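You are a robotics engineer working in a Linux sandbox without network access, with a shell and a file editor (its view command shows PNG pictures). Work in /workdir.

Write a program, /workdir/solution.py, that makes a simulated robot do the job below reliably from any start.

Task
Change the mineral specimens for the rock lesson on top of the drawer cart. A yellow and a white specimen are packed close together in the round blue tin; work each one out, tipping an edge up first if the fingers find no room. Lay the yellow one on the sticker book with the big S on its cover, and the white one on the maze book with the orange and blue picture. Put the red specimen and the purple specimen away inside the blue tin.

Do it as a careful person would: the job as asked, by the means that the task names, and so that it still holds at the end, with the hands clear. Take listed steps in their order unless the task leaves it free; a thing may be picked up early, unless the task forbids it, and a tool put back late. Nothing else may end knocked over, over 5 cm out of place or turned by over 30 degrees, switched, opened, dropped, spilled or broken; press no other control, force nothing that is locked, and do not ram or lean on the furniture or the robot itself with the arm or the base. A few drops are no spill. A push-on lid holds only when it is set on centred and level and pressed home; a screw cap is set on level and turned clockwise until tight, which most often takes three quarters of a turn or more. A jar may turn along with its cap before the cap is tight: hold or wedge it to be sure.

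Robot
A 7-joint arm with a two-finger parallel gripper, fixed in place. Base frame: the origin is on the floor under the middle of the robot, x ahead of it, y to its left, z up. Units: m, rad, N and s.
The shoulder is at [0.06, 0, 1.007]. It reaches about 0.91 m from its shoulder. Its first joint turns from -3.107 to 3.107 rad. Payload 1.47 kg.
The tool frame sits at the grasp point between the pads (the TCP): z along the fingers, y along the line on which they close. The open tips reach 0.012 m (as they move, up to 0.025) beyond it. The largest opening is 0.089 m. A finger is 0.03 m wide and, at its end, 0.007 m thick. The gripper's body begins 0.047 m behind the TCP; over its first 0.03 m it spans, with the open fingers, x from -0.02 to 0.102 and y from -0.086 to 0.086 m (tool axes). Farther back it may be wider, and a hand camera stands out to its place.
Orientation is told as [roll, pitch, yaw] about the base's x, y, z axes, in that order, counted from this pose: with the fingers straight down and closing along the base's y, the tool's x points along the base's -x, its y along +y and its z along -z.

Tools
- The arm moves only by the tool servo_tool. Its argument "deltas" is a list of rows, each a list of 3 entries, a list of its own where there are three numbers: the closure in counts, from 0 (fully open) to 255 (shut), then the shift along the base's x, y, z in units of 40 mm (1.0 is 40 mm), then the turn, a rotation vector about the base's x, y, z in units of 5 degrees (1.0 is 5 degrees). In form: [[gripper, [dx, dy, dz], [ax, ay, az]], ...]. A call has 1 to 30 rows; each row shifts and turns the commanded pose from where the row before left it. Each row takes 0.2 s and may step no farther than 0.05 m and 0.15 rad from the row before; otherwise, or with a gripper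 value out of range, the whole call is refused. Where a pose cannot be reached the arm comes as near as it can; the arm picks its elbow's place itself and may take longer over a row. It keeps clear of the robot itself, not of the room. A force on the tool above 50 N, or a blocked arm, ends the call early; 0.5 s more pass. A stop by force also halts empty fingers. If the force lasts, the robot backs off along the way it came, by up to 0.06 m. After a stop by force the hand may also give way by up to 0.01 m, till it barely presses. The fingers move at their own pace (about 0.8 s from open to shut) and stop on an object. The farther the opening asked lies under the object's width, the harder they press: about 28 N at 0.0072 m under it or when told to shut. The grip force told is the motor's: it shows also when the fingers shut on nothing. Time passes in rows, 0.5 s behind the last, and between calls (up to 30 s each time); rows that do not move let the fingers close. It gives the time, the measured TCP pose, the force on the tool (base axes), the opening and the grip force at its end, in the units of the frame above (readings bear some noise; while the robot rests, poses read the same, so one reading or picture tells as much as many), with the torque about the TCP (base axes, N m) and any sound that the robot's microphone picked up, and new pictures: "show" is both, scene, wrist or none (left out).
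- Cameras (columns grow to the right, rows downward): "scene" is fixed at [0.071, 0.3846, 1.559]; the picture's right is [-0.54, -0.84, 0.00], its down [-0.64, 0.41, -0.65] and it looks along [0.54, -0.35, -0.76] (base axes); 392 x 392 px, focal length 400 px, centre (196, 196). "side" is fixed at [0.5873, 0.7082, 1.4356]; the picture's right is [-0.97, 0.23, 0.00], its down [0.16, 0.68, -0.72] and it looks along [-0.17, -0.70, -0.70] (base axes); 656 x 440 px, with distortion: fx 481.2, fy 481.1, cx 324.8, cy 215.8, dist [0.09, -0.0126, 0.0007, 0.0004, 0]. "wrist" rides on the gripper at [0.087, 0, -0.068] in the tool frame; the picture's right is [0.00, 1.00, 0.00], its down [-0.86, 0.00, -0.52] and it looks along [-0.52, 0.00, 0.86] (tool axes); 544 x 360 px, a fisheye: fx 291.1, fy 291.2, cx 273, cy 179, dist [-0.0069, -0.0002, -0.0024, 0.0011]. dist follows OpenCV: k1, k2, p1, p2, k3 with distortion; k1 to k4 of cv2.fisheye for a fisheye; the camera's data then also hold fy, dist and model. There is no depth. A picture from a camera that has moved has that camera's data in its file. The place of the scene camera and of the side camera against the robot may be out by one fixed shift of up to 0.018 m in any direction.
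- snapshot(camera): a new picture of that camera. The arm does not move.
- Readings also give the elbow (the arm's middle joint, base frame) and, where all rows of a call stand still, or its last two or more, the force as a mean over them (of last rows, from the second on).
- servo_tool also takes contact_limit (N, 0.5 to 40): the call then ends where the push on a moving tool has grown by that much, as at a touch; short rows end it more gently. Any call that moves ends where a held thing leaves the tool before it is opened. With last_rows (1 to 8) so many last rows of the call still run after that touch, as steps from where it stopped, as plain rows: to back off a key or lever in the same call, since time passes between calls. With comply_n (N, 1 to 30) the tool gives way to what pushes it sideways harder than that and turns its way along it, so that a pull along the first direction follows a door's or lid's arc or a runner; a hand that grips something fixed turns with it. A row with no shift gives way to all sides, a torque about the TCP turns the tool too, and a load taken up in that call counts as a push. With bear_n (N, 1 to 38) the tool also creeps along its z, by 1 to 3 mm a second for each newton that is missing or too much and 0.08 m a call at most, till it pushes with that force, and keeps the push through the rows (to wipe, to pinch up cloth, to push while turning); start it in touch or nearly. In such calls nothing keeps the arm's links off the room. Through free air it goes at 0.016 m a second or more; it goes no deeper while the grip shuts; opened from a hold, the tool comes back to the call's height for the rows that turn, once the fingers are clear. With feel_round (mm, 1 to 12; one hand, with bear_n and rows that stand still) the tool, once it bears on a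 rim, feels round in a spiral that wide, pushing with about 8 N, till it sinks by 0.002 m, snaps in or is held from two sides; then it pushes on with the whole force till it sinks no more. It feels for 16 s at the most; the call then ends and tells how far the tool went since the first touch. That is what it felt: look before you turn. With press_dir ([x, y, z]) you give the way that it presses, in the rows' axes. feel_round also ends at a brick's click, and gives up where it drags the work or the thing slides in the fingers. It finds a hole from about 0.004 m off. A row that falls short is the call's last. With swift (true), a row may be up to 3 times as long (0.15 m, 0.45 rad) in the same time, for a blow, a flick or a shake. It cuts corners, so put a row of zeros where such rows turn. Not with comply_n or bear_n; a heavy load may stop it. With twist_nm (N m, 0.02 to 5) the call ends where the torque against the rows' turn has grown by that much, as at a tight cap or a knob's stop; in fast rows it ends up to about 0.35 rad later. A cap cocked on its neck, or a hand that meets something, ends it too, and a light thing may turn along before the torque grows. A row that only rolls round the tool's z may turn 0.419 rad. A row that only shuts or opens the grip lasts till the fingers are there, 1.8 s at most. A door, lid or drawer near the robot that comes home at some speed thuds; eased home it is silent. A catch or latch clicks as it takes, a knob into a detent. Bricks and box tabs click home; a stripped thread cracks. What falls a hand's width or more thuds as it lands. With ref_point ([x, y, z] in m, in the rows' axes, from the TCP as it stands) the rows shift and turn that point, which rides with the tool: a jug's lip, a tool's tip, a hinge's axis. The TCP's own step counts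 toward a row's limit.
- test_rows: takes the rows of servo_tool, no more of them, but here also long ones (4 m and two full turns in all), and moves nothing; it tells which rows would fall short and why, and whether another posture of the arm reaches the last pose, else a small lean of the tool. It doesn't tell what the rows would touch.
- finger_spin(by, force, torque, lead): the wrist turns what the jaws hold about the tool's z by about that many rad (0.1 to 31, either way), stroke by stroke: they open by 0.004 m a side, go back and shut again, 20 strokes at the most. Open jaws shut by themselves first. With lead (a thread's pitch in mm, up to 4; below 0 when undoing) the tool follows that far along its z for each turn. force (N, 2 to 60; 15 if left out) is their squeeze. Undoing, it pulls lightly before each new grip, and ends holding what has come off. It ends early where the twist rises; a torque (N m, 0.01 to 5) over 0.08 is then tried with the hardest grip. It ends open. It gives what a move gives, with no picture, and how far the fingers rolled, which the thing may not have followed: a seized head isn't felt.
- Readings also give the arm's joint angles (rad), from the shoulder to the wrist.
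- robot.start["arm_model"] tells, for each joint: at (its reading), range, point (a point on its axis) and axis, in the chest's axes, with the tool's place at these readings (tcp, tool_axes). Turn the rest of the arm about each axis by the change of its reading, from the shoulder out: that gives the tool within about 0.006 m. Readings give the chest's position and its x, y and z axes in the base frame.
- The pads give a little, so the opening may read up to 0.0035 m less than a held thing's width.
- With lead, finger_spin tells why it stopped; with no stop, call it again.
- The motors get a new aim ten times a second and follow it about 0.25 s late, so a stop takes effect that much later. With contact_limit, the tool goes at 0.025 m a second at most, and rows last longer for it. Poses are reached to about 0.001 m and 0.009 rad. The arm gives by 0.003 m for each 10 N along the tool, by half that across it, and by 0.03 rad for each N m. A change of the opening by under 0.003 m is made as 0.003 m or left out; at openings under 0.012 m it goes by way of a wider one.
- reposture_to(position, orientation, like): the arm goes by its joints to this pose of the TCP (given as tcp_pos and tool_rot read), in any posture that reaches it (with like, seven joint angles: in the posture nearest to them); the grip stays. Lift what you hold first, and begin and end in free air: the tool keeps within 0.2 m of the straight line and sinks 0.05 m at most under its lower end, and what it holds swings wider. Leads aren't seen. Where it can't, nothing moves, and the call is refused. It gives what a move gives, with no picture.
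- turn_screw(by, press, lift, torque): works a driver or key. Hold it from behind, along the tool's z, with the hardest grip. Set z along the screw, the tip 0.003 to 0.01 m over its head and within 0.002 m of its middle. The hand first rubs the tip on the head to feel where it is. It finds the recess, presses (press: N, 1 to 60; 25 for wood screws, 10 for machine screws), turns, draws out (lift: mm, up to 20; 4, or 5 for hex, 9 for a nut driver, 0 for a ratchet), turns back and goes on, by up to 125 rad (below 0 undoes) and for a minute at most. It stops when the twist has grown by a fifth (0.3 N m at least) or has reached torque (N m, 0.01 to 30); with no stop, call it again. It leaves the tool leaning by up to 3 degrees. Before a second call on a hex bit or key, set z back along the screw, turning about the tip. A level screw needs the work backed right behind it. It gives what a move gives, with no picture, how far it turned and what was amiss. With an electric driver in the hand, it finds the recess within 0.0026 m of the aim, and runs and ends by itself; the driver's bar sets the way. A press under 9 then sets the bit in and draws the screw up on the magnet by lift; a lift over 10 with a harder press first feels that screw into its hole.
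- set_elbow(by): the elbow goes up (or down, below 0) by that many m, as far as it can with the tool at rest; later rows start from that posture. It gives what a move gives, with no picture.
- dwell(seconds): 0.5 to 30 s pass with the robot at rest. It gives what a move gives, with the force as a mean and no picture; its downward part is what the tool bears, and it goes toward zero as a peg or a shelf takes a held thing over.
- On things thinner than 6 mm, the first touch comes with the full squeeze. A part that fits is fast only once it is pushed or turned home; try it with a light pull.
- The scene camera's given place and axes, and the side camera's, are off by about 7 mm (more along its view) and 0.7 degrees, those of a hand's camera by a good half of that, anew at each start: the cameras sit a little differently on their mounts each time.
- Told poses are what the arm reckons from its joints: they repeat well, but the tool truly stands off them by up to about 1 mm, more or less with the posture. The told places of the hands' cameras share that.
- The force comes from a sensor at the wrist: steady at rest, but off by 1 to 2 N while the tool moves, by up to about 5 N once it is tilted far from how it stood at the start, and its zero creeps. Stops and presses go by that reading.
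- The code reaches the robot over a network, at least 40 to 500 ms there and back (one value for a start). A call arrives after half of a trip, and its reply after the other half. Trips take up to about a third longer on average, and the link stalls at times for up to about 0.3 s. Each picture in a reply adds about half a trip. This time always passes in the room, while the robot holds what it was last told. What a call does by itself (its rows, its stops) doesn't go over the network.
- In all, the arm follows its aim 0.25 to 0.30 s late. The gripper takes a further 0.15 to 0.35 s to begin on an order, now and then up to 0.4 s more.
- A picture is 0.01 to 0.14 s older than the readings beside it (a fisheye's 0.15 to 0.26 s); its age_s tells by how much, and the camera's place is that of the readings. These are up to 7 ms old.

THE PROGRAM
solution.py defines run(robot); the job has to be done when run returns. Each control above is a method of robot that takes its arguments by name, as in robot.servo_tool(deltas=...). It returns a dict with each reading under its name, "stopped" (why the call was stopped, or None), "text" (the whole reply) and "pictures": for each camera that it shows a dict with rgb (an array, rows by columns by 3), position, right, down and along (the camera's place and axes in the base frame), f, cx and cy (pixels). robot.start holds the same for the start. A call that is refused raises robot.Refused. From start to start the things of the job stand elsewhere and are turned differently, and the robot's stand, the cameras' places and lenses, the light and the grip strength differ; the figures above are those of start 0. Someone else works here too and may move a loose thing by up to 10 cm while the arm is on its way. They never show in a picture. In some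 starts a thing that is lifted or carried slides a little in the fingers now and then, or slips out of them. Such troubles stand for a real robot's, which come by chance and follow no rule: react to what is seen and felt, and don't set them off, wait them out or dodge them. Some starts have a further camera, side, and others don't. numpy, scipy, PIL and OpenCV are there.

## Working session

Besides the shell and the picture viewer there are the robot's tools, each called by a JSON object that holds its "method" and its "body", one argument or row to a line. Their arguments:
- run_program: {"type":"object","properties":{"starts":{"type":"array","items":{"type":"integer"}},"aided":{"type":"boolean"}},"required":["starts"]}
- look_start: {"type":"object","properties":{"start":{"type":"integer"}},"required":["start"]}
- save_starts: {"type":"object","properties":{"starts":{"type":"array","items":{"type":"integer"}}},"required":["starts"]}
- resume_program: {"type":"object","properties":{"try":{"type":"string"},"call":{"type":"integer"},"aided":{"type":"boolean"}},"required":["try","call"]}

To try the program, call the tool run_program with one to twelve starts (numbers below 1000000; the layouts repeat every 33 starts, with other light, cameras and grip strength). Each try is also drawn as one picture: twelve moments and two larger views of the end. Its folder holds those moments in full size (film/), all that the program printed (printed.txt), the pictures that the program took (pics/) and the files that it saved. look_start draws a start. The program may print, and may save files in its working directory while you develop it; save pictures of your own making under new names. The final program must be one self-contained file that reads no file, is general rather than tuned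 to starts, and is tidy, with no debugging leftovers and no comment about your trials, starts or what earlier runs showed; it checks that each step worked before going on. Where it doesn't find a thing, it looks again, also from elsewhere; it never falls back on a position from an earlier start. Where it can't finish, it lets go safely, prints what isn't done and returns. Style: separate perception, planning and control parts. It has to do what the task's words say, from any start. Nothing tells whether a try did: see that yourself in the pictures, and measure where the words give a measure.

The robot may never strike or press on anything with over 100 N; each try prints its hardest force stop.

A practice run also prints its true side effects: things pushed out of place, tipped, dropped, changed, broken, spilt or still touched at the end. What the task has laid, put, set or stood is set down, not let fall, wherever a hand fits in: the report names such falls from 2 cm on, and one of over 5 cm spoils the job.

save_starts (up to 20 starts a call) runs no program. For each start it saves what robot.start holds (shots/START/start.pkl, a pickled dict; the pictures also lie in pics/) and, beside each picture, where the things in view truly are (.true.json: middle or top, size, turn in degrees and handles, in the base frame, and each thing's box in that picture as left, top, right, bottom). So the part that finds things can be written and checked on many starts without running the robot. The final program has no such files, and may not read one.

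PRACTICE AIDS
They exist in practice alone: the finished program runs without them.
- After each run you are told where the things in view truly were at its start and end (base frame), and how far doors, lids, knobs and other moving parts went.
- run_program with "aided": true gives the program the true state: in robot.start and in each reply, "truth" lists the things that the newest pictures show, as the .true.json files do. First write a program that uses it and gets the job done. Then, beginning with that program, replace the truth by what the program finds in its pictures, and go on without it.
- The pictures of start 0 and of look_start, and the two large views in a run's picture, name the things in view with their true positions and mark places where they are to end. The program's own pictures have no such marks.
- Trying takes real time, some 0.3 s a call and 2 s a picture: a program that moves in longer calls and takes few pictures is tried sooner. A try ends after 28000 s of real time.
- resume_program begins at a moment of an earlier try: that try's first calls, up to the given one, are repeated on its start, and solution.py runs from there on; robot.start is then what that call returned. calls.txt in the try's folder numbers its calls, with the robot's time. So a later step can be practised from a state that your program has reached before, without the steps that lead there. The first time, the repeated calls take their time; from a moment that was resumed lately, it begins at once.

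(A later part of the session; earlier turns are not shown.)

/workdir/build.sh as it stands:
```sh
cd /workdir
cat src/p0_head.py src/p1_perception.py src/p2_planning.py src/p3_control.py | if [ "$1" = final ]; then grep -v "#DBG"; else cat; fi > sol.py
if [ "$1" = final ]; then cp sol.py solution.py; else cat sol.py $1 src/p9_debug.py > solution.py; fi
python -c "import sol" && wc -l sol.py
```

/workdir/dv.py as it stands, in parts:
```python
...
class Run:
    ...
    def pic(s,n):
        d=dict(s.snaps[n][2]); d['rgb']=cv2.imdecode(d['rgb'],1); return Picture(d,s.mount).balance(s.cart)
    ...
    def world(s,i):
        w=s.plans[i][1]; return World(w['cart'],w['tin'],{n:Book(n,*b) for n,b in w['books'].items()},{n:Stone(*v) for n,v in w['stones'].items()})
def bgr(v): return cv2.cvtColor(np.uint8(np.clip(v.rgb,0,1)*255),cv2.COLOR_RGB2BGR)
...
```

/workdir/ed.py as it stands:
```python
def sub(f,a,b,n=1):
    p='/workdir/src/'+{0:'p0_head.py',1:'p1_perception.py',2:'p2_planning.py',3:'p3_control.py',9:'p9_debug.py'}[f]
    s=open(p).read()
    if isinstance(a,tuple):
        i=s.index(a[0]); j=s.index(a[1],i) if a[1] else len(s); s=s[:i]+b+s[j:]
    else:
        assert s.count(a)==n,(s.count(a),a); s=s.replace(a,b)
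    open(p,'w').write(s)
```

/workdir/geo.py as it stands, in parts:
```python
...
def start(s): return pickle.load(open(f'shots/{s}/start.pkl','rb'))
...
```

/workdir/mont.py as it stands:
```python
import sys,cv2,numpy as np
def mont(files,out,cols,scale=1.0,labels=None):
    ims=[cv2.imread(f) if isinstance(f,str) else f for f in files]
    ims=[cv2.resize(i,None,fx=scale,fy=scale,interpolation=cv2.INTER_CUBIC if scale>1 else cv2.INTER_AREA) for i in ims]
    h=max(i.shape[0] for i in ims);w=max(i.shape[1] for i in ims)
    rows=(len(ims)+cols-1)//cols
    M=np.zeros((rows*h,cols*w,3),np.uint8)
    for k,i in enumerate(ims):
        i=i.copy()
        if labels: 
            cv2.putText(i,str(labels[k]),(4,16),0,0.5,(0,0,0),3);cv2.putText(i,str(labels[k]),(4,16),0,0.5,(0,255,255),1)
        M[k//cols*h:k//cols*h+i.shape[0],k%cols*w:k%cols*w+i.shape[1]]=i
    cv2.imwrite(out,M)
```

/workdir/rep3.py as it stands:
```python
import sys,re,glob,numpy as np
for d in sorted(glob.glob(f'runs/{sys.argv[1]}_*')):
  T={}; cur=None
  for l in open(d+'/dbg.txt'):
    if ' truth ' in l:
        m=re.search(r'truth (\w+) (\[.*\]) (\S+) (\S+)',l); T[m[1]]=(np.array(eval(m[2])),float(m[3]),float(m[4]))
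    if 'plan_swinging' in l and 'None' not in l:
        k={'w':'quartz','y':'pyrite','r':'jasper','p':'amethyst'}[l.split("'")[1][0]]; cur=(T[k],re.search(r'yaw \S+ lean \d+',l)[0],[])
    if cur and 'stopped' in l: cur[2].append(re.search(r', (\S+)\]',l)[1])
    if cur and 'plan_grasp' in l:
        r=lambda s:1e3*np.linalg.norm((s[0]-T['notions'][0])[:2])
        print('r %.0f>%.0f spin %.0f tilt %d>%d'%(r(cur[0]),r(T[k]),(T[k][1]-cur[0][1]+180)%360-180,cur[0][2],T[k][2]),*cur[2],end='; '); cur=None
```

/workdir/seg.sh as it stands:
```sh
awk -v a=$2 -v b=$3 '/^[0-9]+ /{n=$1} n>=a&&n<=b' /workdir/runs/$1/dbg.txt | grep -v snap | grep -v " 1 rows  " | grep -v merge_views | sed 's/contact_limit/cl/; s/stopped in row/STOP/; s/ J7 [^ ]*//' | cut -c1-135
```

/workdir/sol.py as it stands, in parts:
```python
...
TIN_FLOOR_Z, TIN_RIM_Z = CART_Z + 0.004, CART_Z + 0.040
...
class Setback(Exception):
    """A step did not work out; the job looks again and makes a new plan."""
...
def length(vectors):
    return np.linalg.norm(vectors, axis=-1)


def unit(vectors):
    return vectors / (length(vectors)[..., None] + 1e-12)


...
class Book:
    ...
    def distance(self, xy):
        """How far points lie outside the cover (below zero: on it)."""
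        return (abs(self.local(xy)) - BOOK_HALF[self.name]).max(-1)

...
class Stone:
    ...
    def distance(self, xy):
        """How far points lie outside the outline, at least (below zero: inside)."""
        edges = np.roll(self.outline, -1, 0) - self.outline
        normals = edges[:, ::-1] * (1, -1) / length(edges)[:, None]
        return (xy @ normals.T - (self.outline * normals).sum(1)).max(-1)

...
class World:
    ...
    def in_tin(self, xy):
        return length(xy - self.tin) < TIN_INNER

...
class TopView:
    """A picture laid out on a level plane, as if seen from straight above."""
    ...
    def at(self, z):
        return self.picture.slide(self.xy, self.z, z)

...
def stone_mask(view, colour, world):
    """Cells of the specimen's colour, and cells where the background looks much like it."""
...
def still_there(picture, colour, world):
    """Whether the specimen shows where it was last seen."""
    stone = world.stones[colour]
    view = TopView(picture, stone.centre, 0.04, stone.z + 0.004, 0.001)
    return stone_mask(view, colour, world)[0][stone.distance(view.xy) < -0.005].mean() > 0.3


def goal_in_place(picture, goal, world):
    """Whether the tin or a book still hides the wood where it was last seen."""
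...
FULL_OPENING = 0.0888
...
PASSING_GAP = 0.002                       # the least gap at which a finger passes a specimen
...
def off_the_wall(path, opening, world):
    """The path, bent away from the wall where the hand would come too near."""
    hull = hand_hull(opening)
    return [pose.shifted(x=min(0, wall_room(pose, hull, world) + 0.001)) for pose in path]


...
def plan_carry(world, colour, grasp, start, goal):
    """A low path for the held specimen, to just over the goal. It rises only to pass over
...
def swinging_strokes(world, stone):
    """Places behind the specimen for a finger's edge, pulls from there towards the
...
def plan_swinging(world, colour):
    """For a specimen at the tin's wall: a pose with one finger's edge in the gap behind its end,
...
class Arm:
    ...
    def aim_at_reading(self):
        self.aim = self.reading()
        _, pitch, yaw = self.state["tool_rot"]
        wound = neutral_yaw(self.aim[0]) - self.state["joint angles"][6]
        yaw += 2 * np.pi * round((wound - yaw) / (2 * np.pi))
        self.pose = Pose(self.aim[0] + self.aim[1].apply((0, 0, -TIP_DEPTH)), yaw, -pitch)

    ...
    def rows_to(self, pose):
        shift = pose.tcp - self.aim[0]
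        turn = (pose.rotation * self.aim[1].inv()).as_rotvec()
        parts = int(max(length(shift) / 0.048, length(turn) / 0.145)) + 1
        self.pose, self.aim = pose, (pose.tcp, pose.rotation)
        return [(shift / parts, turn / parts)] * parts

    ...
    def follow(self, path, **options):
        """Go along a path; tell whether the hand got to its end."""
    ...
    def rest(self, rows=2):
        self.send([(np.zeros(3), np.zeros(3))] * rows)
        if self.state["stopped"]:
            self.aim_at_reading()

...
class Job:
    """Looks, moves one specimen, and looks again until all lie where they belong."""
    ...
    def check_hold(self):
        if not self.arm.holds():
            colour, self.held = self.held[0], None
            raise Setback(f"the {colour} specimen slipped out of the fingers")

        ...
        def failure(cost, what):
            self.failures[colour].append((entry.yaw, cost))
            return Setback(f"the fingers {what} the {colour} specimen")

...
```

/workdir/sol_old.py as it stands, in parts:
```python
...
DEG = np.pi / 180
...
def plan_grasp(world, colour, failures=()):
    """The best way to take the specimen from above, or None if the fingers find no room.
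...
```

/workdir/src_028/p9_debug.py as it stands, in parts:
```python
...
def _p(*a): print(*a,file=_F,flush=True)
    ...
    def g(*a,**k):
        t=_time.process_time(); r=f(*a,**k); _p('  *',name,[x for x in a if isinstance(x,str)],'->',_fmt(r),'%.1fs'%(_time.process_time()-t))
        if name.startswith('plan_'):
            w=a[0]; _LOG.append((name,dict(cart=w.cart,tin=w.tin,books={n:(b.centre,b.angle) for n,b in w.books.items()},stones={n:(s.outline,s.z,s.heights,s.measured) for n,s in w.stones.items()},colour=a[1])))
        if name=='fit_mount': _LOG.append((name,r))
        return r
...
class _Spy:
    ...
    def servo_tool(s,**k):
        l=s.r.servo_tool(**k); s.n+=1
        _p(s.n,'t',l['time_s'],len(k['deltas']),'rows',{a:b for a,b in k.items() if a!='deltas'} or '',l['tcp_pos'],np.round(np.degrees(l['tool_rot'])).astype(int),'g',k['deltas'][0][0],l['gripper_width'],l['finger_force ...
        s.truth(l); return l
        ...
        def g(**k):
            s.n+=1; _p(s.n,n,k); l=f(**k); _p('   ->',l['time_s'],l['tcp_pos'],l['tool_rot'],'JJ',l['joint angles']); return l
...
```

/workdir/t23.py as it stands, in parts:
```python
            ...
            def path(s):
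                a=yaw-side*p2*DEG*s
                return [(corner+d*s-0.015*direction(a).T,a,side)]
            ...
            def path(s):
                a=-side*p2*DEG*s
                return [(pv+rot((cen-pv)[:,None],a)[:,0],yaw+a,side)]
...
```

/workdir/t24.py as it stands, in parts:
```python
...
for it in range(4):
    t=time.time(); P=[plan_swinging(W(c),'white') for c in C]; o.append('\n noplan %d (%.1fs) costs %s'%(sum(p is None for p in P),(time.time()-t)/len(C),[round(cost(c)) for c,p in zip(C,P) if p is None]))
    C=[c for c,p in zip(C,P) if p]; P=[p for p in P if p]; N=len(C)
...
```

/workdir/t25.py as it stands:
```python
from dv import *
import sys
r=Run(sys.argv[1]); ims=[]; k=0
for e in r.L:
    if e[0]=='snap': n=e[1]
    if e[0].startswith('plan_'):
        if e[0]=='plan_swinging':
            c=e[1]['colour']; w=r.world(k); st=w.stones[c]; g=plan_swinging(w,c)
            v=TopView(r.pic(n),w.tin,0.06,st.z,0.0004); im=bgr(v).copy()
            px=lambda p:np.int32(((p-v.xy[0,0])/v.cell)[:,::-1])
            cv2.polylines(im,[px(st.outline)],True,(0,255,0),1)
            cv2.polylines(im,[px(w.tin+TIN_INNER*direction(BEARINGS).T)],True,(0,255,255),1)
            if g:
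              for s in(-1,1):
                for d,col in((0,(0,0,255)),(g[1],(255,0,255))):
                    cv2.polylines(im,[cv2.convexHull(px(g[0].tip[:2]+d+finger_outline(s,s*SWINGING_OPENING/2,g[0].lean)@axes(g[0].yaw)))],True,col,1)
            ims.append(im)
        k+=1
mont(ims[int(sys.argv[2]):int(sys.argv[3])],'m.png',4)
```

```bash
cd /workdir && sh seg.sh 029_start70 176 186; cat > t26.py <<'E'
from dv import *
import sol_old as O
r=Run('029_start70'); ns=[n for n in r.snaps if 166<=n<=186]; print(ns)
mont([bgr(r.pic(n)) for n in ns[1:5]],'m.png',2)
for s in(51,67,68,69,72,77,78):
    r=Run(f'029_start{s}')
    for i,e in enumerate(r.plans):
        if e[0]=='plan_grasp' and e[1]['colour']=='red':
            w=r.world(i); a=plan_grasp(w,'red'); b=O.plan_grasp(w,'red')
            print(s,*['%s %.0f/%.0f w%.0f c%.1f off %.0f'%(n,g.pose.yaw/DEG,g.pose.lean/DEG,g.width*1e3,g.cost,g.shape[:,0].mean()*1e3) for n,g in(('new',a),('old',b))]); break
E
python t26.py
```

```text
176 t 273.4 3 rows  [0.5828, 0.0801, 0.8812] [  0  26 -90] g 0 0.0889 0.1 [0.3, 0.1, 0.1]                                              
179 t 276.4 3 rows  [0.5449, 0.163, 0.8888] [  0  17 -90] g 0 0.0889 0.0 [0.0, -0.2, 0.4]                                              
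182 t 278.9 2 rows  [0.5957, 0.1785, 0.9007] [  0   8 -90] g 0 0.0889 0.0 [0.0, -0.1, 0.0]                                             
185 t 281.7 3 rows  [0.5954, 0.1505, 0.8814] [  0  26 -90] g 0 0.0889 0.0 [-0.1, -0.2, -0.2]                                           
[169, 172, 175, 178, 181, 184]
51 new -90/0 w39 c0.4 off 0 old -90/0 w39 c0.4 off 0
67 new 5/8 w47 c3.1 off 0 old 5/8 w47 c3.2 off 0
68 new 10/4 w47 c1.8 off 0 old 10/4 w47 c1.8 off 0
69 new 10/12 w47 c2.9 off -0 old 10/12 w47 c2.9 off -0
72 new -15/8 w40 c1.9 off -0 old -15/8 w40 c1.9 off -0
77 new 15/4 w48 c2.1 off 0 old 15/4 w48 c2.1 off 0
78 new -15/12 w47 c2.7 off -0 old -15/12 w47 c2.7 off -0
```

View /workdir/m.png

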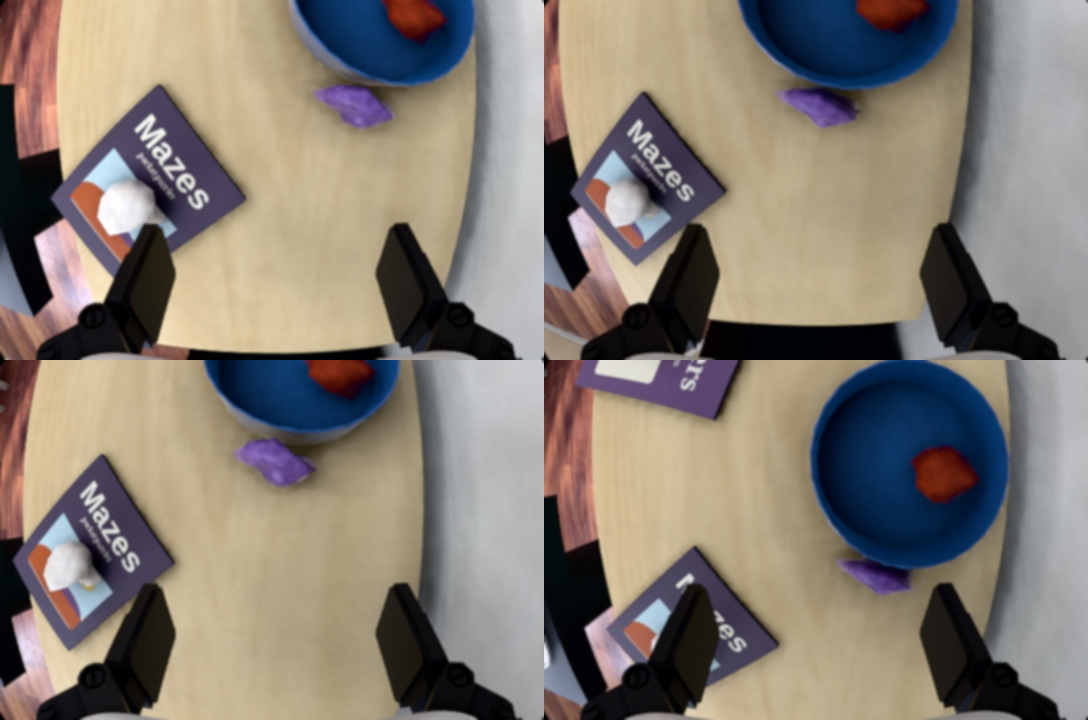

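```bash
cd /workdir && for a in "67 113 119" "68 115 120" "68 173 178" "72 114 119" "72 213 218"; do set -- $a; echo "--$1"; sh seg.sh 029_start$1 $2 $3 | grep -v "still_there\|plan_pl" | cut -c1-112; done; python - <<'E'
from dv import *
r=Run('029_start70'); n=[n for n in r.snaps if n>188][0]; print(n); mont([bgr(r.pic(n))],'m.png',1,0.8)
E
```

```text
--67
115 t 166.6 2 rows  [0.5944, 0.2356, 0.8171] [ 0 -8  5] g 132 0.048 16.2 [0.0, -0.2, -0.1]                      
      truth jasper [0.599, 0.236, 0.801] -109.0 0
116 t 168.2 2 rows  [0.5944, 0.2357, 0.8171] [ 0 -8  5] g 109 0.0508 0.0 [0.0, 0.2, 0.0]                        
117 t 169.9 2 rows  [0.5946, 0.2358, 0.8173] [ 0 -8  5] g 129 0.0484 18.1 [-0.1, 0.2, 2.4]                      
      truth jasper [0.599, 0.237, 0.801] -109.0 0
118 t 171.4 4 rows  [0.5945, 0.2356, 0.8257] [ 0 -8  5] g 129 0.0484 18.3 [0.1, -0.3, -0.9]                     
      truth jasper [0.599, 0.236, 0.809] -109.0 0
119 t 173.2 8 rows  [0.5862, 0.2386, 0.8677] [ 0 -8  5] g 129 0.044 0.1 [0.0, 0.0, 0.2] STOP 5: the held thing l
      truth jasper [0.623, 0.229, 0.801] -114.0 0
--68
115 t 166.4 23 rows {'cl': 3.5} [0.6736, 0.3281, 0.814] [ 0 -4 10] g 73 0.064 0.2 [0.3, 0.7, -0.1]              
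118 t 169.2 2 rows  [0.674, 0.3282, 0.8152] [ 0 -4 10] g 131 0.048 17.7 [0.0, 0.3, 1.9]                         
      truth jasper [0.675, 0.329, 0.801] -106.0 0
119 t 170.7 4 rows  [0.6733, 0.3286, 0.8238] [ 0 -4 10] g 131 0.048 17.5 [-0.1, 1.0, -0.6]                      
      truth jasper [0.675, 0.33, 0.809] -106.0 0
120 t 172.8 13 rows  [0.6653, 0.272, 0.8606] [ 0 -4 10] g 131 0.0429 0.0 [0.5, 0.4, -0.4] STOP 6: the held thing
      truth jasper [0.673, 0.306, 0.801] -112.0 0
--68
173 t 247.1 24 rows {'cl': 3.5} [0.6104, 0.3368, 0.8139] [   0    0 -125] g 94 0.056 0.1 [0.1, 0.3, 0.0]        
176 t 250.1 2 rows  [0.6104, 0.3368, 0.8141] [   0    0 -125] g 151 0.0397 18.1 [-0.1, 0.1, 0.0]                
177 t 251.6 4 rows  [0.6101, 0.3364, 0.8233] [   0    0 -125] g 151 0.0397 18.6 [0.2, 0.2, -0.4]                
      truth jasper [0.61, 0.337, 0.81] -114.0 0
178 t 255.0 26 rows  [0.6271, 0.2741, 0.8662] [  0   0 151] g 151 0.0355 0.2 [0.2, 0.7, 0.3] STOP 13: the held t
      truth jasper [0.602, 0.28, 0.801] -147.0 0
--72
114 t 163.9 23 rows {'cl': 3.5} [0.6463, 0.4132, 0.8166] [  0  -8 -15] g 94 0.0559 0.1 [0.0, -0.3, -0.2]        
117 t 166.8 2 rows  [0.6466, 0.4139, 0.8169] [  0  -8 -15] g 152 0.0395 17.6 [0.2, -0.5, -0.1]                  
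      truth jasper [0.651, 0.413, 0.801] -6.0 1
118 t 168.3 4 rows  [0.6466, 0.4138, 0.8256] [  0  -8 -15] g 152 0.0395 17.8 [0.0, -0.2, -0.6]                  
      truth jasper [0.65, 0.413, 0.809] -6.0 1
119 t 170.2 11 rows  [0.6405, 0.3803, 0.8589] [ 0 -8 -6] g 152 0.0359 0.1 [0.2, -0.3, 0.0] STOP 4: the held thin
      truth jasper [0.652, 0.395, 0.801] -2.0 0
--72
214 t 308.1 2 rows  [0.5452, 0.3699, 0.8153] [  0   0 -55] g 150 0.0424 16.4 [0.3, -0.5, 2.5]                   
      truth jasper [0.547, 0.37, 0.801] -30.0 0
215 t 309.4 2 rows  [0.5451, 0.3698, 0.814] [  0   0 -55] g 125 0.0452 0.0 [0.2, -0.4, 0.1]                     
      truth jasper [0.546, 0.37, 0.801] -30.0 0
216 t 311.1 2 rows  [0.5452, 0.3698, 0.8143] [  0   0 -55] g 145 0.0424 18.3 [0.3, -0.4, 0.2]                   
217 t 312.6 4 rows  [0.5452, 0.3703, 0.8231] [  0   0 -55] g 145 0.0424 18.5 [0.3, -0.3, -0.4]                  
      truth jasper [0.546, 0.371, 0.809] -30.0 0
218 t 316.1 13 rows  [0.6196, 0.2818, 0.8662] [ 0 -4  7] g 145 0.0372 0.0 [0.3, -0.2, -0.1] STOP 13: the held th
      truth jasper [0.6, 0.26, 0.803] 37.0 168
      truth notions [0.6, 0.272, 0.81] 180.0 0
192
```

View /workdir/m.png

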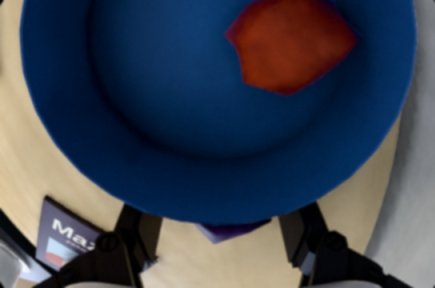

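```bash
cd /workdir && python - <<'E'
from ed import sub
sub(1,('def still_there(','def goal_in_place('),'''def still_there(picture, colour, world):
    """Whether the specimen shows where it was last seen, as far as the tin's wall does not hide it."""
    stone = world.stones[colour]
    view = TopView(picture, stone.centre, 0.04, stone.z + 0.004, 0.001)
    hidden = world.in_tin(view.at(TIN_RIM_Z)) != world.in_tin(stone.centre)
    shown, _ = stone_mask(view, colour, world)
    return (shown | hidden)[stone.distance(view.xy) < -0.005].mean() > 0.3


''')
sub(3,'''            raise Setback(f"the {colour} specimen is not where it was")
        if touched and''','''            raise failure(0, "did not come upon")
        if touched and''')
E
sh build.sh
```

```text
1303 sol.py
```

{"method": "resume_program", "body": {
  "try": "029_start70",
  "call": 167,
  "aided": true
}}

```text
start 70: the program ran to its end; ended at 459 s after 136 calls; force stops 0; side effects: none; picture: runs/030_start70/film.png
truly, at the start (base frame, m): pyrite specimen middle [0.573, 0.223, 0.805], turned 180.0 degrees; sticker book middle [0.425, 0.337, 0.793], turned -112.0 degrees; quartz specimen middle [0.624, 0.224, 0.808], turned 180.0 degrees; puzzle book middle [0.428, 0.09, 0.792], turned -54.0 degrees; jasper specimen middle [0.56, 0.357, 0.801], turned 140.0 degrees; notions tin middle [0.6, 0.223, 0.81], turned 180.0 degrees; amethyst specimen middle [0.606, 0.04, 0.803], turned -175.0 degrees; pocket paint case middle [0.453, -0.275, 0.814], turned -90.0 degrees; pencil box middle [0.598, -0.29, 0.829], turned -90.0 degrees; copier copy key middle [0.443, -0.468, 0.901], slid to -0.0 (shut 0.0, open 0.003); copier power key middle [0.538, -0.468, 0.901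], slid to -0.0 (shut 0.0, open 0.003)
truly, at the end (base frame, m): pyrite specimen middle [0.423, 0.338, 0.807], turned 180.0 degrees; sticker book middle [0.425, 0.337, 0.793], turned -112.0 degrees; quartz specimen middle [0.433, 0.09, 0.809], turned -179.0 degrees; puzzle book middle [0.428, 0.09, 0.792], turned -54.0 degrees; jasper specimen middle [0.627, 0.222, 0.805], turned 177.0 degrees; notions tin middle [0.6, 0.228, 0.81], turned 177.0 degrees; amethyst specimen middle [0.574, 0.232, 0.809], turned 163.0 degrees
truly, parts that move: copier copy key slides from 0 (shut) to 3 (open) mm: -0 at the start, -0 to -0 on the way, -0 at the end; copier power key slides from 0 (shut) to 3 (open) mm: -0 at the start, -0 to -0 on the way, -0 at the end; cart crayon drawer slides from 0 (shut) to 230 (open) mm: 0 at the start, 0 to 0 on the way, 0 at the end; cart pencil drawer slides from 0 (shut) to 230 (open) mm: 0 at the start, 0 to 0 on the way, 0 at the end; cart marker drawer slides from 0 (shut) to 230 (open) mm: 0 at the start, 0 to 0 on the way, 0 at the end; cart letter drawer slides from 0 (shut) to 230 (open) mm: 0 at the start, 0 to 0 on the way, 0 at the end
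All four specimens are in their places.
```

{"method": "resume_program", "body": {
  "try": "023_start46",
  "call": 39,
  "aided": true
}}

```text
start 46: the program ran to its end; ended at 647 s after 378 calls; force stops 0; side effects: none; picture: runs/031_start46/film.png
truly, at the start (base frame, m): pyrite specimen middle [0.522, 0.119, 0.805], turned 180.0 degrees; sticker book middle [0.371, 0.318, 0.793], turned -169.0 degrees; quartz specimen middle [0.574, 0.12, 0.808], turned 180.0 degrees; puzzle book middle [0.39, 0.039, 0.792], turned -15.0 degrees; jasper specimen middle [0.426, 0.159, 0.801], turned 4.0 degrees; notions tin middle [0.55, 0.119, 0.81], turned 180.0 degrees; amethyst specimen middle [0.609, 0.014, 0.803], turned 97.0 degrees
truly, at the end (base frame, m): pyrite specimen middle [0.371, 0.312, 0.802], turned -113.0 degrees; sticker book middle [0.372, 0.318, 0.793], turned -169.0 degrees; quartz specimen middle [0.392, 0.038, 0.804], turned -172.0 degrees; puzzle book middle [0.39, 0.039, 0.792], turned -15.0 degrees; jasper specimen middle [0.574, 0.112, 0.805], turned 24.0 degrees; notions tin middle [0.547, 0.105, 0.81], turned 175.0 degrees; amethyst specimen middle [0.532, 0.086, 0.807], turned -15.0 degrees
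truly, parts that move: cart crayon drawer slides from 0 (shut) to 230 (open) mm: 0 at the start, 0 to 0 on the way, 0 at the end; cart pencil drawer slides from 0 (shut) to 230 (open) mm: 0 at the start, 0 to 0 on the way, 0 at the end; cart marker drawer slides from 0 (shut) to 230 (open) mm: 0 at the start, 0 to 0 on the way, 0 at the end; copier copy key slides from 0 (shut) to 3 (open) mm: -0 at the start, -0 to -0 on the way, -0 at the end; cart letter drawer slides from 0 (shut) to 230 (open) mm: 0 at the start, 0 to 0 on the way, 0 at the end; copier power key slides from 0 (shut) to 3 (open) mm: -0 at the start, -0 to -0 on the way, -0 at the end
Setback: the yellow specimen slipped out of the fingers.
Setback: the yellow specimen slipped out of the fingers.
Setback: the white specimen slipped out of the fingers.
Setback: the white specimen slipped out of the fingers.
All four specimens are in their places.
```

```bash
cd /workdir && python rep.py 030; python rep.py 031
```

```text
70 | p -105/0 w48 c5.2 noswing P:cart | p -15/0 w24 c0.1 stop@107 z0.8145
46 | y 30/0 w48 c8.5 | w 5/4 w36 c0.8 | w 5/4 w36 c0.7 P:cart | y 30/0 w46 c8.1 SWING | y -135/0 w47 c10.6 SWING | y -325/0 w48 c10.8 SWING | y -135/0 w47 c10.4 SWING | y -325/0 w47 c9.7 SWING | y -135/0 w48 c10.8 SLIP@165 pyr from [0.524, 0.085, 0.814] to [0.406, 0.202, 0.796] SLIP@165 jas from [0.426, 0.159, 0.801] to [0.425, 0.158, 0.801] SLIP@165 not from [0.549, 0.11, 0.81] to [0.546, 0.105, 0.81] | y -110/0 w34 c1.0 SLIP@188 pyr from [0.407, 0.202, 0.805] to [0.371, 0.312, 0.802] SLIP@188 sti from [0.371, 0.318, 0.793] to [0.372, 0.318, 0.793] | w 5/0 w33 c0.0 SLIP@221 qua from [0.549, 0.23
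```

```bash
cd /workdir && python rep3.py 031; python t25.py 031_start46 0 5; python - <<'E'
import cv2
m=cv2.imread('/workdir/m.png'); cv2.imwrite('/workdir/m.png',m[:301])
E
```

```text
r 33>33 spin -11 tilt 0>0; r 33>35 spin 5 tilt 0>0; r 35>35 spin -1 tilt 0>0; r 34>36 spin 6 tilt 0>0; r 35>35 spin -5 tilt 0>0; 
```

View /workdir/m.png

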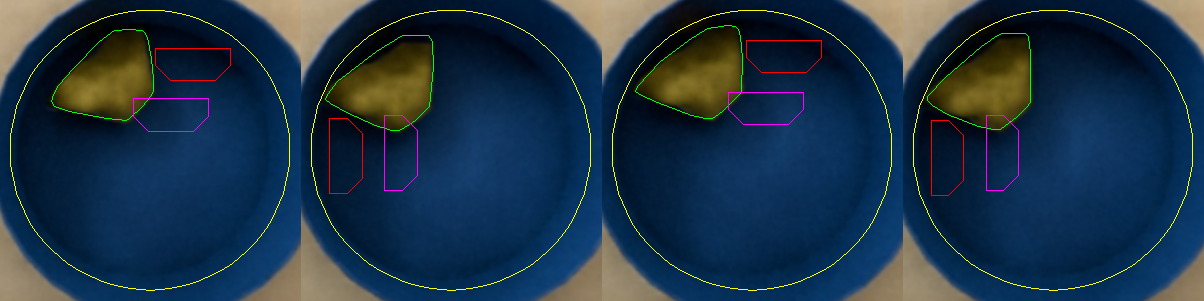

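```bash
cd /workdir && python - <<'E'
from ed import sub
sub(2,('def swinging_strokes(','def plan_swinging('),'''def swinging_strokes(world, stone):
    """Strokes of a finger's edge towards the tin's middle that meet the specimen on a flank
    facing the wall: their starts, their pulls, and how deep they bite into its outline."""
    centre, border = stone.centre, stone.border()
    normals = unit(np.roll(border, -1, 0) - np.roll(border, 1, 0))[:, ::-1] * (1, -1)
    ways = unit(np.array([world.tin - border + ahead * (centre - border) for ahead in (0, 0.6, 1.2)]))
    squareness = -(ways * normals).sum(-1)
    useful = np.nonzero((squareness > 0.25) & (normals @ (centre - world.tin) > 0))
    spots, ways = border[useful[1]], ways[useful]
    starts = spots - ways * (PASSING_GAP / squareness[useful])[:, None]
    return starts, spots + 0.018 * ways - starts, -stone.distance(spots + 0.012 * ways)


''')
sub(2,"HOPELESS = 14.0                           # a grasp of higher cost is not tried","HOPELESS = 8.0                            # a grasp of higher cost is the last resort")
E
sh build.sh; sed -i "s/\[round(cost(c)) for c,p/['%s%d'%(c[0][0][0],cost(c)) for c,p/" t24.py
export OMP_NUM_THREADS=1; ( python t24.py 0.472 > a.txt &  python t24.py 0.427 > b.txt; wait); cat a.txt b.txt | sed "s/costs \[\]//; s/[',]//g"
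```

```text
1303 sol.py
0.472 67 
 noplan 3 (1.3s) costs [y11 y8 y7] tin 4/2 spin [19. 28. 37.] med 2.2 left 18 
 noplan 0 (1.1s)  tin 3/1 spin [23. 28. 35.] med 2.0 left 1 
 noplan 0 (1.7s)  tin 1/0 spin [37. 37. 37.] med 2.6 left 0 []
0.427 91 
 noplan 13 (1.3s) costs [w20 w14 w9 w12 w10 w6 y99 y99 y99 y9 y23 y10 y99] tin 5/3 spin [18. 28. 38.] med 6.4 left 67 
 noplan 6 (1.1s) costs [w5 w6 w23 y9 y9 y8] tin 4/2 spin [17. 27. 36.] med 6.5 left 56 
 noplan 4 (1.2s) costs [w5 w4 y24 y20] tin 3/1 spin [20. 29. 38.] med 5.2 left 43 
 noplan 6 (1.0s) costs [w8 w22 w6 w16 y8 y9] tin 1/1 spin [18. 29. 37.] med 5.7 left 33 [ 3.  3.  3.  4.  4.  4.  4.  4.  4.  4.  5.  5.  5.  6.  6.  6.  6.  6.
  6.  6.  6.  6.  7.  7.  7.  7.  7.  8.  9.  9.  9. 13. 14.]
```

```bash
cd /workdir && cat > hook7.py <<'E'

_put=Job.put; _cnt={}; _R=[]
def _put2(self,pose,goal):
    colour,grasp=self.held
    if not _R: _R.append(np.random.default_rng(int(abs(self.mount).sum()*1e9)%100000))
    rng=_R[0]; _cnt[colour]=_cnt.get(colour,0)+1
    if _cnt[colour]>2: return _put(self,pose,goal)
    arm=self.arm; path=off_the_wall(plan_carry(self.world,colour,grasp,arm.pose,pose),arm.width,self.world)
    near=[i for i,p in enumerate(path) if length(p.tip[:2]-self.world.tin)<0.1 and i>0] or list(range(len(path)))
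    k=int(rng.choice(near)); k=max(0,k-1)
    if k>18: arm.follow(path[:k-8]); path=path[k-8:]; k=8
    rows=sum((arm.rows_to(p) for p in path[:k+4]),[])
    c=int(round(255*(1-arm.opening/FULL_OPENING)))
    _p('RIGDROP',colour,k)
    arm.state=self.robot.servo_tool(deltas=[[c if i<k else c-24,(s/0.04).tolist(),(t/(5*DEG)).tolist()] for i,(s,t) in enumerate(rows)])
    arm.aim_at_reading(); arm.rest(); self.check_hold(); return _put(self,pose,goal)
Job.put=_put2
_print=print
def print(*a,**k):
    if 'file' in k or not str(a[0]).startswith('Setback'): _print(*a,**k)
    else: _p('SB',*a)
E
cat > rep4.py <<'E'
import sys,re,glob,numpy as np
KN={'w':'quartz','y':'pyrite','r':'jasper','p':'amethyst'}
for d in sorted(glob.glob(f'runs/{sys.argv[1]}_start*'),key=lambda d:int(re.findall(r'start(\d+)',d)[0])):
  o=d[14:]+':'; T={}; last=None; n=0
  for l in open(d+'/dbg.txt'):
    if l[0].isdigit(): n=l.split()[0]
    if ' truth ' in l:
        m=re.search(r'truth (\w+) (\[.*\]) (\S+) (\S+)',l); T[m[1]]=(np.array(eval(m[2])),float(m[3]),float(m[4]))
    if m:=re.search(r"plan_grasp \['(\w)\w+'\] -> (?:None|.*cost (\S+)\))",l):
        t=T['notions']
        if last and (np.linalg.norm(t[0]-last[0])>0.005 or abs((t[1]-last[1]+180)%360-180)>4): o+=' <tin %.0fmm %.0fdeg @%s>'%(1e3*np.linalg.norm(t[0]-last[0]),(t[1]-last[1]+180)%360-180,n)
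        last=t; o+=' '+m[1]+('-' if m[2] is None else '%.0f'%float(m[2]))
    elif 'plan_swinging' in l and 'None' not in l: o+='S'
    elif 'plan_tipping' in l: o+='T'
    elif 'plan_placing' in l and "'cart'" in l: o+='c'
    elif l.startswith('RIGDROP'): o+='D'
    elif l.startswith('SB') and not(o[-1]=='D' and 'slipped' in l): o+='!'+('slip' if 'slipped' in l else '_'.join(l.split()[4:7]))+'@'+n
    elif 'Traceback' in l: o+='CRASH'
  print(o)
E
sh build.sh hook7.py
```

```text
1303 sol.py
```

{"method": "run_program", "body": {
  "starts": [71,73,75,76,80,81],
  "aided": true
}}

```text
start 71: the program ran to its end; ended at 837 s after 468 calls; force stops 0; side effects: none; picture: runs/032_start71/film.png
truly, at the start (base frame, m): pyrite specimen middle [0.572, 0.117, 0.805], turned 180.0 degrees; sticker book middle [0.422, 0.243, 0.793], turned 88.0 degrees; quartz specimen middle [0.624, 0.118, 0.808], turned 180.0 degrees; puzzle book middle [0.421, 0.077, 0.792], turned 90.0 degrees; jasper specimen middle [0.454, 0.347, 0.801], turned -133.0 degrees; notions tin middle [0.6, 0.117, 0.81], turned 180.0 degrees; amethyst specimen middle [0.635, 0.007, 0.803], turned 29.0 degrees; cart crayon drawer middle [0.508, 0.165, 0.704], slid to 0.0 (shut 0.0, open 0.23)
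truly, at the end (base frame, m): pyrite specimen middle [0.424, 0.241, 0.807], turned 13.0 degrees; sticker book middle [0.422, 0.243, 0.793], turned 88.0 degrees; quartz specimen middle [0.42, 0.08, 0.809], turned -172.0 degrees; puzzle book middle [0.421, 0.077, 0.792], turned 90.0 degrees; jasper specimen middle [0.66, 0.135, 0.805], turned 175.0 degrees; notions tin middle [0.631, 0.138, 0.81], turned 173.0 degrees; amethyst specimen middle [0.613, 0.124, 0.807], turned 28.0 degrees
truly, parts that move: cart crayon drawer slides from 0 (shut) to 230 (open) mm: 0 at the start, 0 to 0 on the way, 0 at the end; cart pencil drawer slides from 0 (shut) to 230 (open) mm: 0 at the start, 0 to 0 on the way, 0 at the end; cart marker drawer slides from 0 (shut) to 230 (open) mm: 0 at the start, 0 to 0 on the way, 0 at the end; cart letter drawer slides from 0 (shut) to 230 (open) mm: 0 at the start, 0 to 0 on the way, 0 at the end; copier power key slides from 0 (shut) to 3 (open) mm: -0 at the start, -0 to -0 on the way, -0 at the end; copier copy key slides from 0 (shut) to 3 (open) mm: -0 at the start, -0 to -0 on the way, -0 at the end
All four specimens are in their places.

start 73: the program ran to its end; ended at 1417 s after 892 calls; force stops 0; side effects: none; picture: runs/032_start73/film.png
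truly, at the start (base frame, m): pyrite specimen middle [0.622, 0.125, 0.805], turned 180.0 degrees; sticker book middle [0.504, 0.307, 0.793], turned -172.0 degrees; quartz specimen middle [0.674, 0.126, 0.808], turned -180.0 degrees; puzzle book middle [0.471, 0.009, 0.792], turned -115.0 degrees; jasper specimen middle [0.694, 0.283, 0.801], turned -161.0 degrees; notions tin middle [0.65, 0.124, 0.81], turned 180.0 degrees; amethyst specimen middle [0.539, 0.173, 0.803], turned 125.0 degrees; pocket paint case middle [0.503, -0.275, 0.814], turned -90.0 degrees
truly, at the end (base frame, m): pyrite specimen middle [0.506, 0.309, 0.807], turned 122.0 degrees; sticker book middle [0.504, 0.307, 0.793], turned -172.0 degrees; quartz specimen middle [0.475, 0.006, 0.804], turned -175.0 degrees; puzzle book middle [0.471, 0.009, 0.792], turned -115.0 degrees; jasper specimen middle [0.704, 0.2, 0.801], turned -150.0 degrees; notions tin middle [0.666, 0.128, 0.81], turned 179.0 degrees; amethyst specimen middle [0.693, 0.136, 0.8], turned -95.0 degrees
truly, parts that move: cart crayon drawer slides from 0 (shut) to 230 (open) mm: 0 at the start, 0 to 0 on the way, 0 at the end; cart pencil drawer slides from 0 (shut) to 230 (open) mm: 0 at the start, 0 to 0 on the way, 0 at the end; copier copy key slides from 0 (shut) to 3 (open) mm: -0 at the start, -0 to -0 on the way, -0 at the end; copier power key slides from 0 (shut) to 3 (open) mm: -0 at the start, -0 to -0 on the way, -0 at the end; cart marker drawer slides from 0 (shut) to 230 (open) mm: 0 at the start, 0 to 0 on the way, 0 at the end; cart letter drawer slides from 0 (shut) to 230 (open) mm: 0 at the start, 0 to 0 on the way, 0 at the end
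Not done: the red specimen is not at the tin.

start 75: the program ran to its end; ended at 1470 s after 953 calls; force stops 0; side effects: none; picture: runs/032_start75/film.png
truly, at the start (base frame, m): pyrite specimen middle [0.622, 0.161, 0.805], turned 180.0 degrees; sticker book middle [0.505, 0.281, 0.793], turned -82.0 degrees; quartz specimen middle [0.674, 0.162, 0.808], turned 180.0 degrees; puzzle book middle [0.451, -0.029, 0.792], turned -173.0 degrees; jasper specimen middle [0.671, 0.281, 0.801], turned 10.0 degrees; notions tin middle [0.65, 0.161, 0.81], turned 180.0 degrees; amethyst specimen middle [0.621, -0.073, 0.803], turned 54.0 degrees
truly, at the end (base frame, m): pyrite specimen middle [0.503, 0.289, 0.802], turned 4.0 degrees; sticker book middle [0.504, 0.287, 0.793], turned -78.0 degrees; quartz specimen middle [0.553, 0.191, 0.799], turned -139.0 degrees; puzzle book middle [0.451, -0.029, 0.792], turned -173.0 degrees; jasper specimen middle [0.658, 0.156, 0.803], turned -13.0 degrees; notions tin middle [0.663, 0.169, 0.81], turned -175.0 degrees; amethyst specimen middle [0.678, 0.144, 0.819], turned 62.0 degrees
truly, parts that move: cart crayon drawer slides from 0 (shut) to 230 (open) mm: 0 at the start, 0 to 0 on the way, 0 at the end; cart pencil drawer slides from 0 (shut) to 230 (open) mm: 0 at the start, 0 to 0 on the way, 0 at the end; copier copy key slides from 0 (shut) to 3 (open) mm: -0 at the start, -0 to -0 on the way, -0 at the end; cart marker drawer slides from 0 (shut) to 230 (open) mm: 0 at the start, 0 to 0 on the way, 0 at the end; copier power key slides from 0 (shut) to 3 (open) mm: -0 at the start, -0 to -0 on the way, -0 at the end; cart letter drawer slides from 0 (shut) to 230 (open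) mm: 0 at the start, 0 to 0 on the way, 0 at the end
Not done: the white specimen is not at the maze book.

start 76: the program ran to its end; ended at 915 s after 606 calls; force stops 0; side effects: notions tin was pushed out of place; picture: runs/032_start76/film.png
truly, at the start (base frame, m): pyrite specimen middle [0.573, 0.168, 0.805], turned 180.0 degrees; sticker book middle [0.455, 0.288, 0.793], turned -82.0 degrees; quartz specimen middle [0.624, 0.169, 0.808], turned 180.0 degrees; puzzle book middle [0.426, 0.11, 0.792], turned 112.0 degrees; jasper specimen middle [0.625, 0.309, 0.801], turned 138.0 degrees; notions tin middle [0.6, 0.168, 0.81], turned 180.0 degrees; amethyst specimen middle [0.431, -0.078, 0.803], turned -146.0 degrees
truly, at the end (base frame, m): pyrite specimen middle [0.453, 0.29, 0.807], turned -154.0 degrees; sticker book middle [0.455, 0.288, 0.793], turned -82.0 degrees; quartz specimen middle [0.427, 0.107, 0.804], turned 149.0 degrees; puzzle book middle [0.426, 0.11, 0.792], turned 112.0 degrees; jasper specimen middle [0.637, 0.113, 0.803], turned 172.0 degrees; notions tin middle [0.608, 0.113, 0.81], turned 176.0 degrees; amethyst specimen middle [0.59, 0.129, 0.807], turned -109.0 degrees
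truly, parts that move: cart crayon drawer slides from 0 (shut) to 230 (open) mm: 0 at the start, 0 to 0 on the way, 0 at the end; cart pencil drawer slides from 0 (shut) to 230 (open) mm: 0 at the start, 0 to 0 on the way, 0 at the end; cart marker drawer slides from 0 (shut) to 230 (open) mm: 0 at the start, 0 to 0 on the way, 0 at the end; cart letter drawer slides from 0 (shut) to 230 (open) mm: 0 at the start, 0 to 0 on the way, 0 at the end; copier copy key slides from 0 (shut) to 3 (open) mm: -0 at the start, -0 to -0 on the way, -0 at the end; copier power key slides from 0 (shut) to 3 (open) mm: -0 at the start, -0 to -0 on the way, -0 at the end
All four specimens are in their places.

start 80: the program ran to its end; ended at 987 s after 582 calls; force stops 0; side effects: notions tin was pushed out of place; picture: runs/032_start80/film.png
truly, at the start (base frame, m): pyrite specimen middle [0.584, 0.121, 0.805], turned 180.0 degrees; sticker book middle [0.47, 0.264, 0.793], turned 1.0 degrees; quartz specimen middle [0.636, 0.122, 0.808], turned -180.0 degrees; puzzle book middle [0.484, -0.004, 0.792], turned -5.0 degrees; jasper specimen middle [0.687, 0.238, 0.801], turned -15.0 degrees; notions tin middle [0.612, 0.12, 0.81], turned 180.0 degrees; amethyst specimen middle [0.573, -0.092, 0.803], turned 101.0 degrees; cart crayon drawer middle [0.558, 0.115, 0.704], slid to 0.0 (shut 0.0, open 0.23)
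truly, at the end (base frame, m): pyrite specimen middle [0.602, 0.222, 0.805], turned -7.0 degrees; sticker book middle [0.47, 0.264, 0.793], turned 1.0 degrees; quartz specimen middle [0.616, 0.181, 0.808], turned 169.0 degrees; puzzle book middle [0.484, -0.004, 0.792], turned -5.0 degrees; jasper specimen middle [0.621, 0.209, 0.817], turned -99.0 degrees; notions tin middle [0.593, 0.189, 0.81], turned 179.0 degrees; amethyst specimen middle [0.566, 0.197, 0.807], turned 97.0 degrees
truly, parts that move: cart crayon drawer slides from 0 (shut) to 230 (open) mm: 0 at the start, 0 to 0 on the way, 0 at the end; cart pencil drawer slides from 0 (shut) to 230 (open) mm: 0 at the start, 0 to 0 on the way, 0 at the end; cart marker drawer slides from 0 (shut) to 230 (open) mm: 0 at the start, 0 to 0 on the way, 0 at the end; cart letter drawer slides from 0 (shut) to 230 (open) mm: 0 at the start, 0 to 0 on the way, 0 at the end; copier copy key slides from 0 (shut) to 3 (open) mm: -0 at the start, -0 to -0 on the way, -0 at the end; copier power key slides from 0 (shut) to 3 (open) mm: -0 at the start, -0 to -0 on the way, -0 at the end
Not done: the yellow specimen is not at the sticker book.
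Not done: the white specimen is not at the maze book.

start 81: the program ran to its end; ended at 663 s after 441 calls; force stops 0; side effects: none; picture: runs/032_start81/film.png
truly, at the start (base frame, m): pyrite specimen middle [0.489, 0.171, 0.805], turned 180.0 degrees; sticker book middle [0.372, 0.29, 0.793], turned -82.0 degrees; quartz specimen middle [0.541, 0.172, 0.808], turned -180.0 degrees; puzzle book middle [0.372, 0.105, 0.792], turned -96.0 degrees; jasper specimen middle [0.594, 0.338, 0.801], turned 94.0 degrees; notions tin middle [0.517, 0.17, 0.81], turned 180.0 degrees; amethyst specimen middle [0.576, 0.032, 0.803], turned 61.0 degrees; pocket paint case middle [0.403, -0.275, 0.814], turned -90.0 degrees; pencil box middle [0.548, -0.29, 0.829], turned -90.0 degrees; cart crayon drawer middle [0.458, 0.165, 0.704], slid to 0.0 (shut 0.0, open 0.23)
truly, at the end (base frame, m): pyrite specimen middle [0.371, 0.292, 0.802], turned 8.0 degrees; sticker book middle [0.372, 0.29, 0.793], turned -82.0 degrees; quartz specimen middle [0.375, 0.101, 0.812], turned 28.0 degrees; puzzle book middle [0.371, 0.104, 0.792], turned -97.0 degrees; jasper specimen middle [0.513, 0.18, 0.803], turned 150.0 degrees; notions tin middle [0.54, 0.187, 0.81], turned 175.0 degrees; amethyst specimen middle [0.558, 0.164, 0.81], turned 89.0 degrees
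truly, parts that move: cart crayon drawer slides from 0 (shut) to 230 (open) mm: 0 at the start, 0 to 0 on the way, 0 at the end; cart pencil drawer slides from 0 (shut) to 230 (open) mm: 0 at the start, 0 to 0 on the way, 0 at the end; cart marker drawer slides from 0 (shut) to 230 (open) mm: 0 at the start, 0 to 0 on the way, 0 at the end; copier power key slides from 0 (shut) to 3 (open) mm: -0 at the start, -0 to -0 on the way, -0 at the end
All four specimens are in their places.
```

```bash
cd /workdir && python rep4.py 032
```

```text
71: y0D y7 w1 w1cD y- w-S <tin 6mm -1deg @103> y- w-S <tin 12mm -1deg @121> y- w-S <tin 11mm -3deg @139> y15 w-S <tin 8mm 2deg @157> y19 w-T y7 w16D y6 w14 w12S w10S w9S w8S w8S w2D w8 r0D p2D
73: y0D y5 w0 w0cD y5S y10T y6 w7D y15 w12S y17 w-S y- w-S <tin 16mm -2deg @198> y- w-S <tin 10mm 2deg @216> y- w-T y8 w11 w7S w3S w1D w8S w4S w3S w3 r2D <tin 12mm 2deg @464> r18!reaches_the_red@464 r17!missed_the_red@497 r-!find_no_room@519 r-!find_no_room@541 r-!find_no_room@563 r-!find_no_room@585 r-!find_no_room@607 r-!find_no_room@629 r-!find_no_room@652 r-!find_no_room@674 r-!find_no_room@696 r-!find_no_room@718 r-!find_no_room@740 p-0D p0D p1!slip@837 p0
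75: y0D y0D y11 r3T y11 r3 r3cD y7!missed_the_yellow@169 y9!reaches_the_yellow@192 y9!reaches_the_yellow@214 y9c y0 w0D w4S w2D w6S w5S w6S w6S w6!rode_up_a@465 w12!rode_up_a@490 w17!lost_the_white@518 w16!missed_the_white@542 w17!rode_up_a@566 w20!rode_up_a@590 w16!lost_the_white@616 r2D r0 p0 w16!rode_up_a@733 p0 w21!rode_up_a@772 p0 w22!lost_the_white@815 p0 w24!lost_the_white@857 p0 w20c p0D
76: y0D y4 w0 w0cD y28 w-S <tin 13mm 0deg @103> y24 w-S <tin 18mm -2deg @121> y17 w-S <tin 16mm -2deg @139> y14 w-S <tin 10mm 0deg @160> y8 w-T y8S y7D y5 w6 w7S w4S w2!lost_the_white@307 w4S w1D w0 r1D r2D r1 p0D p1D p0
80: y0D <tin 5mm -4deg @51> y- w23T y- w25T y- w-T y- w-!find_no_room@105 y- w-!find_no_room@118 y- w-!find_no_room@131 y- w-!find_no_room@144 y- w-!find_no_room@157 y- w-!find_no_room@170 y- w-!find_no_room@183 y- w-!find_no_room@196 y- w-!find_no_room@209 y- w-!find_no_room@222 w- y-S <tin 13mm 0deg @253> w33 y-S <tin 12mm 1deg @271> w- y-S <tin 12mm 1deg @289> w- y-S <tin 13mm -1deg @307> w- y-S <tin 14mm 1deg @325> w- y-!find_no_room@325 w- y-!find_no_room@338 w- y-!find_no_room@351 w- y-!find_no_room@364 w- y-!find_no_room@377 w- y-!find_no_room@390 w- y-!find_no_room@403 w- y-!find_no_room@416 w- y-!find_no_room@429 r1 w-!find_no_room@460 r1 w-!find_no_room@491 r1D p0D
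81: y0D y11 w0 w0cD y- w6T y9 w6S y24 w6T <tin 13mm -4deg @137> y8 w4S y14 w6T <tin 12mm -2deg @173> y7 w4S y5 w3S y1D y6 w11 w6S w4S w1D w0 r2D p1D
```

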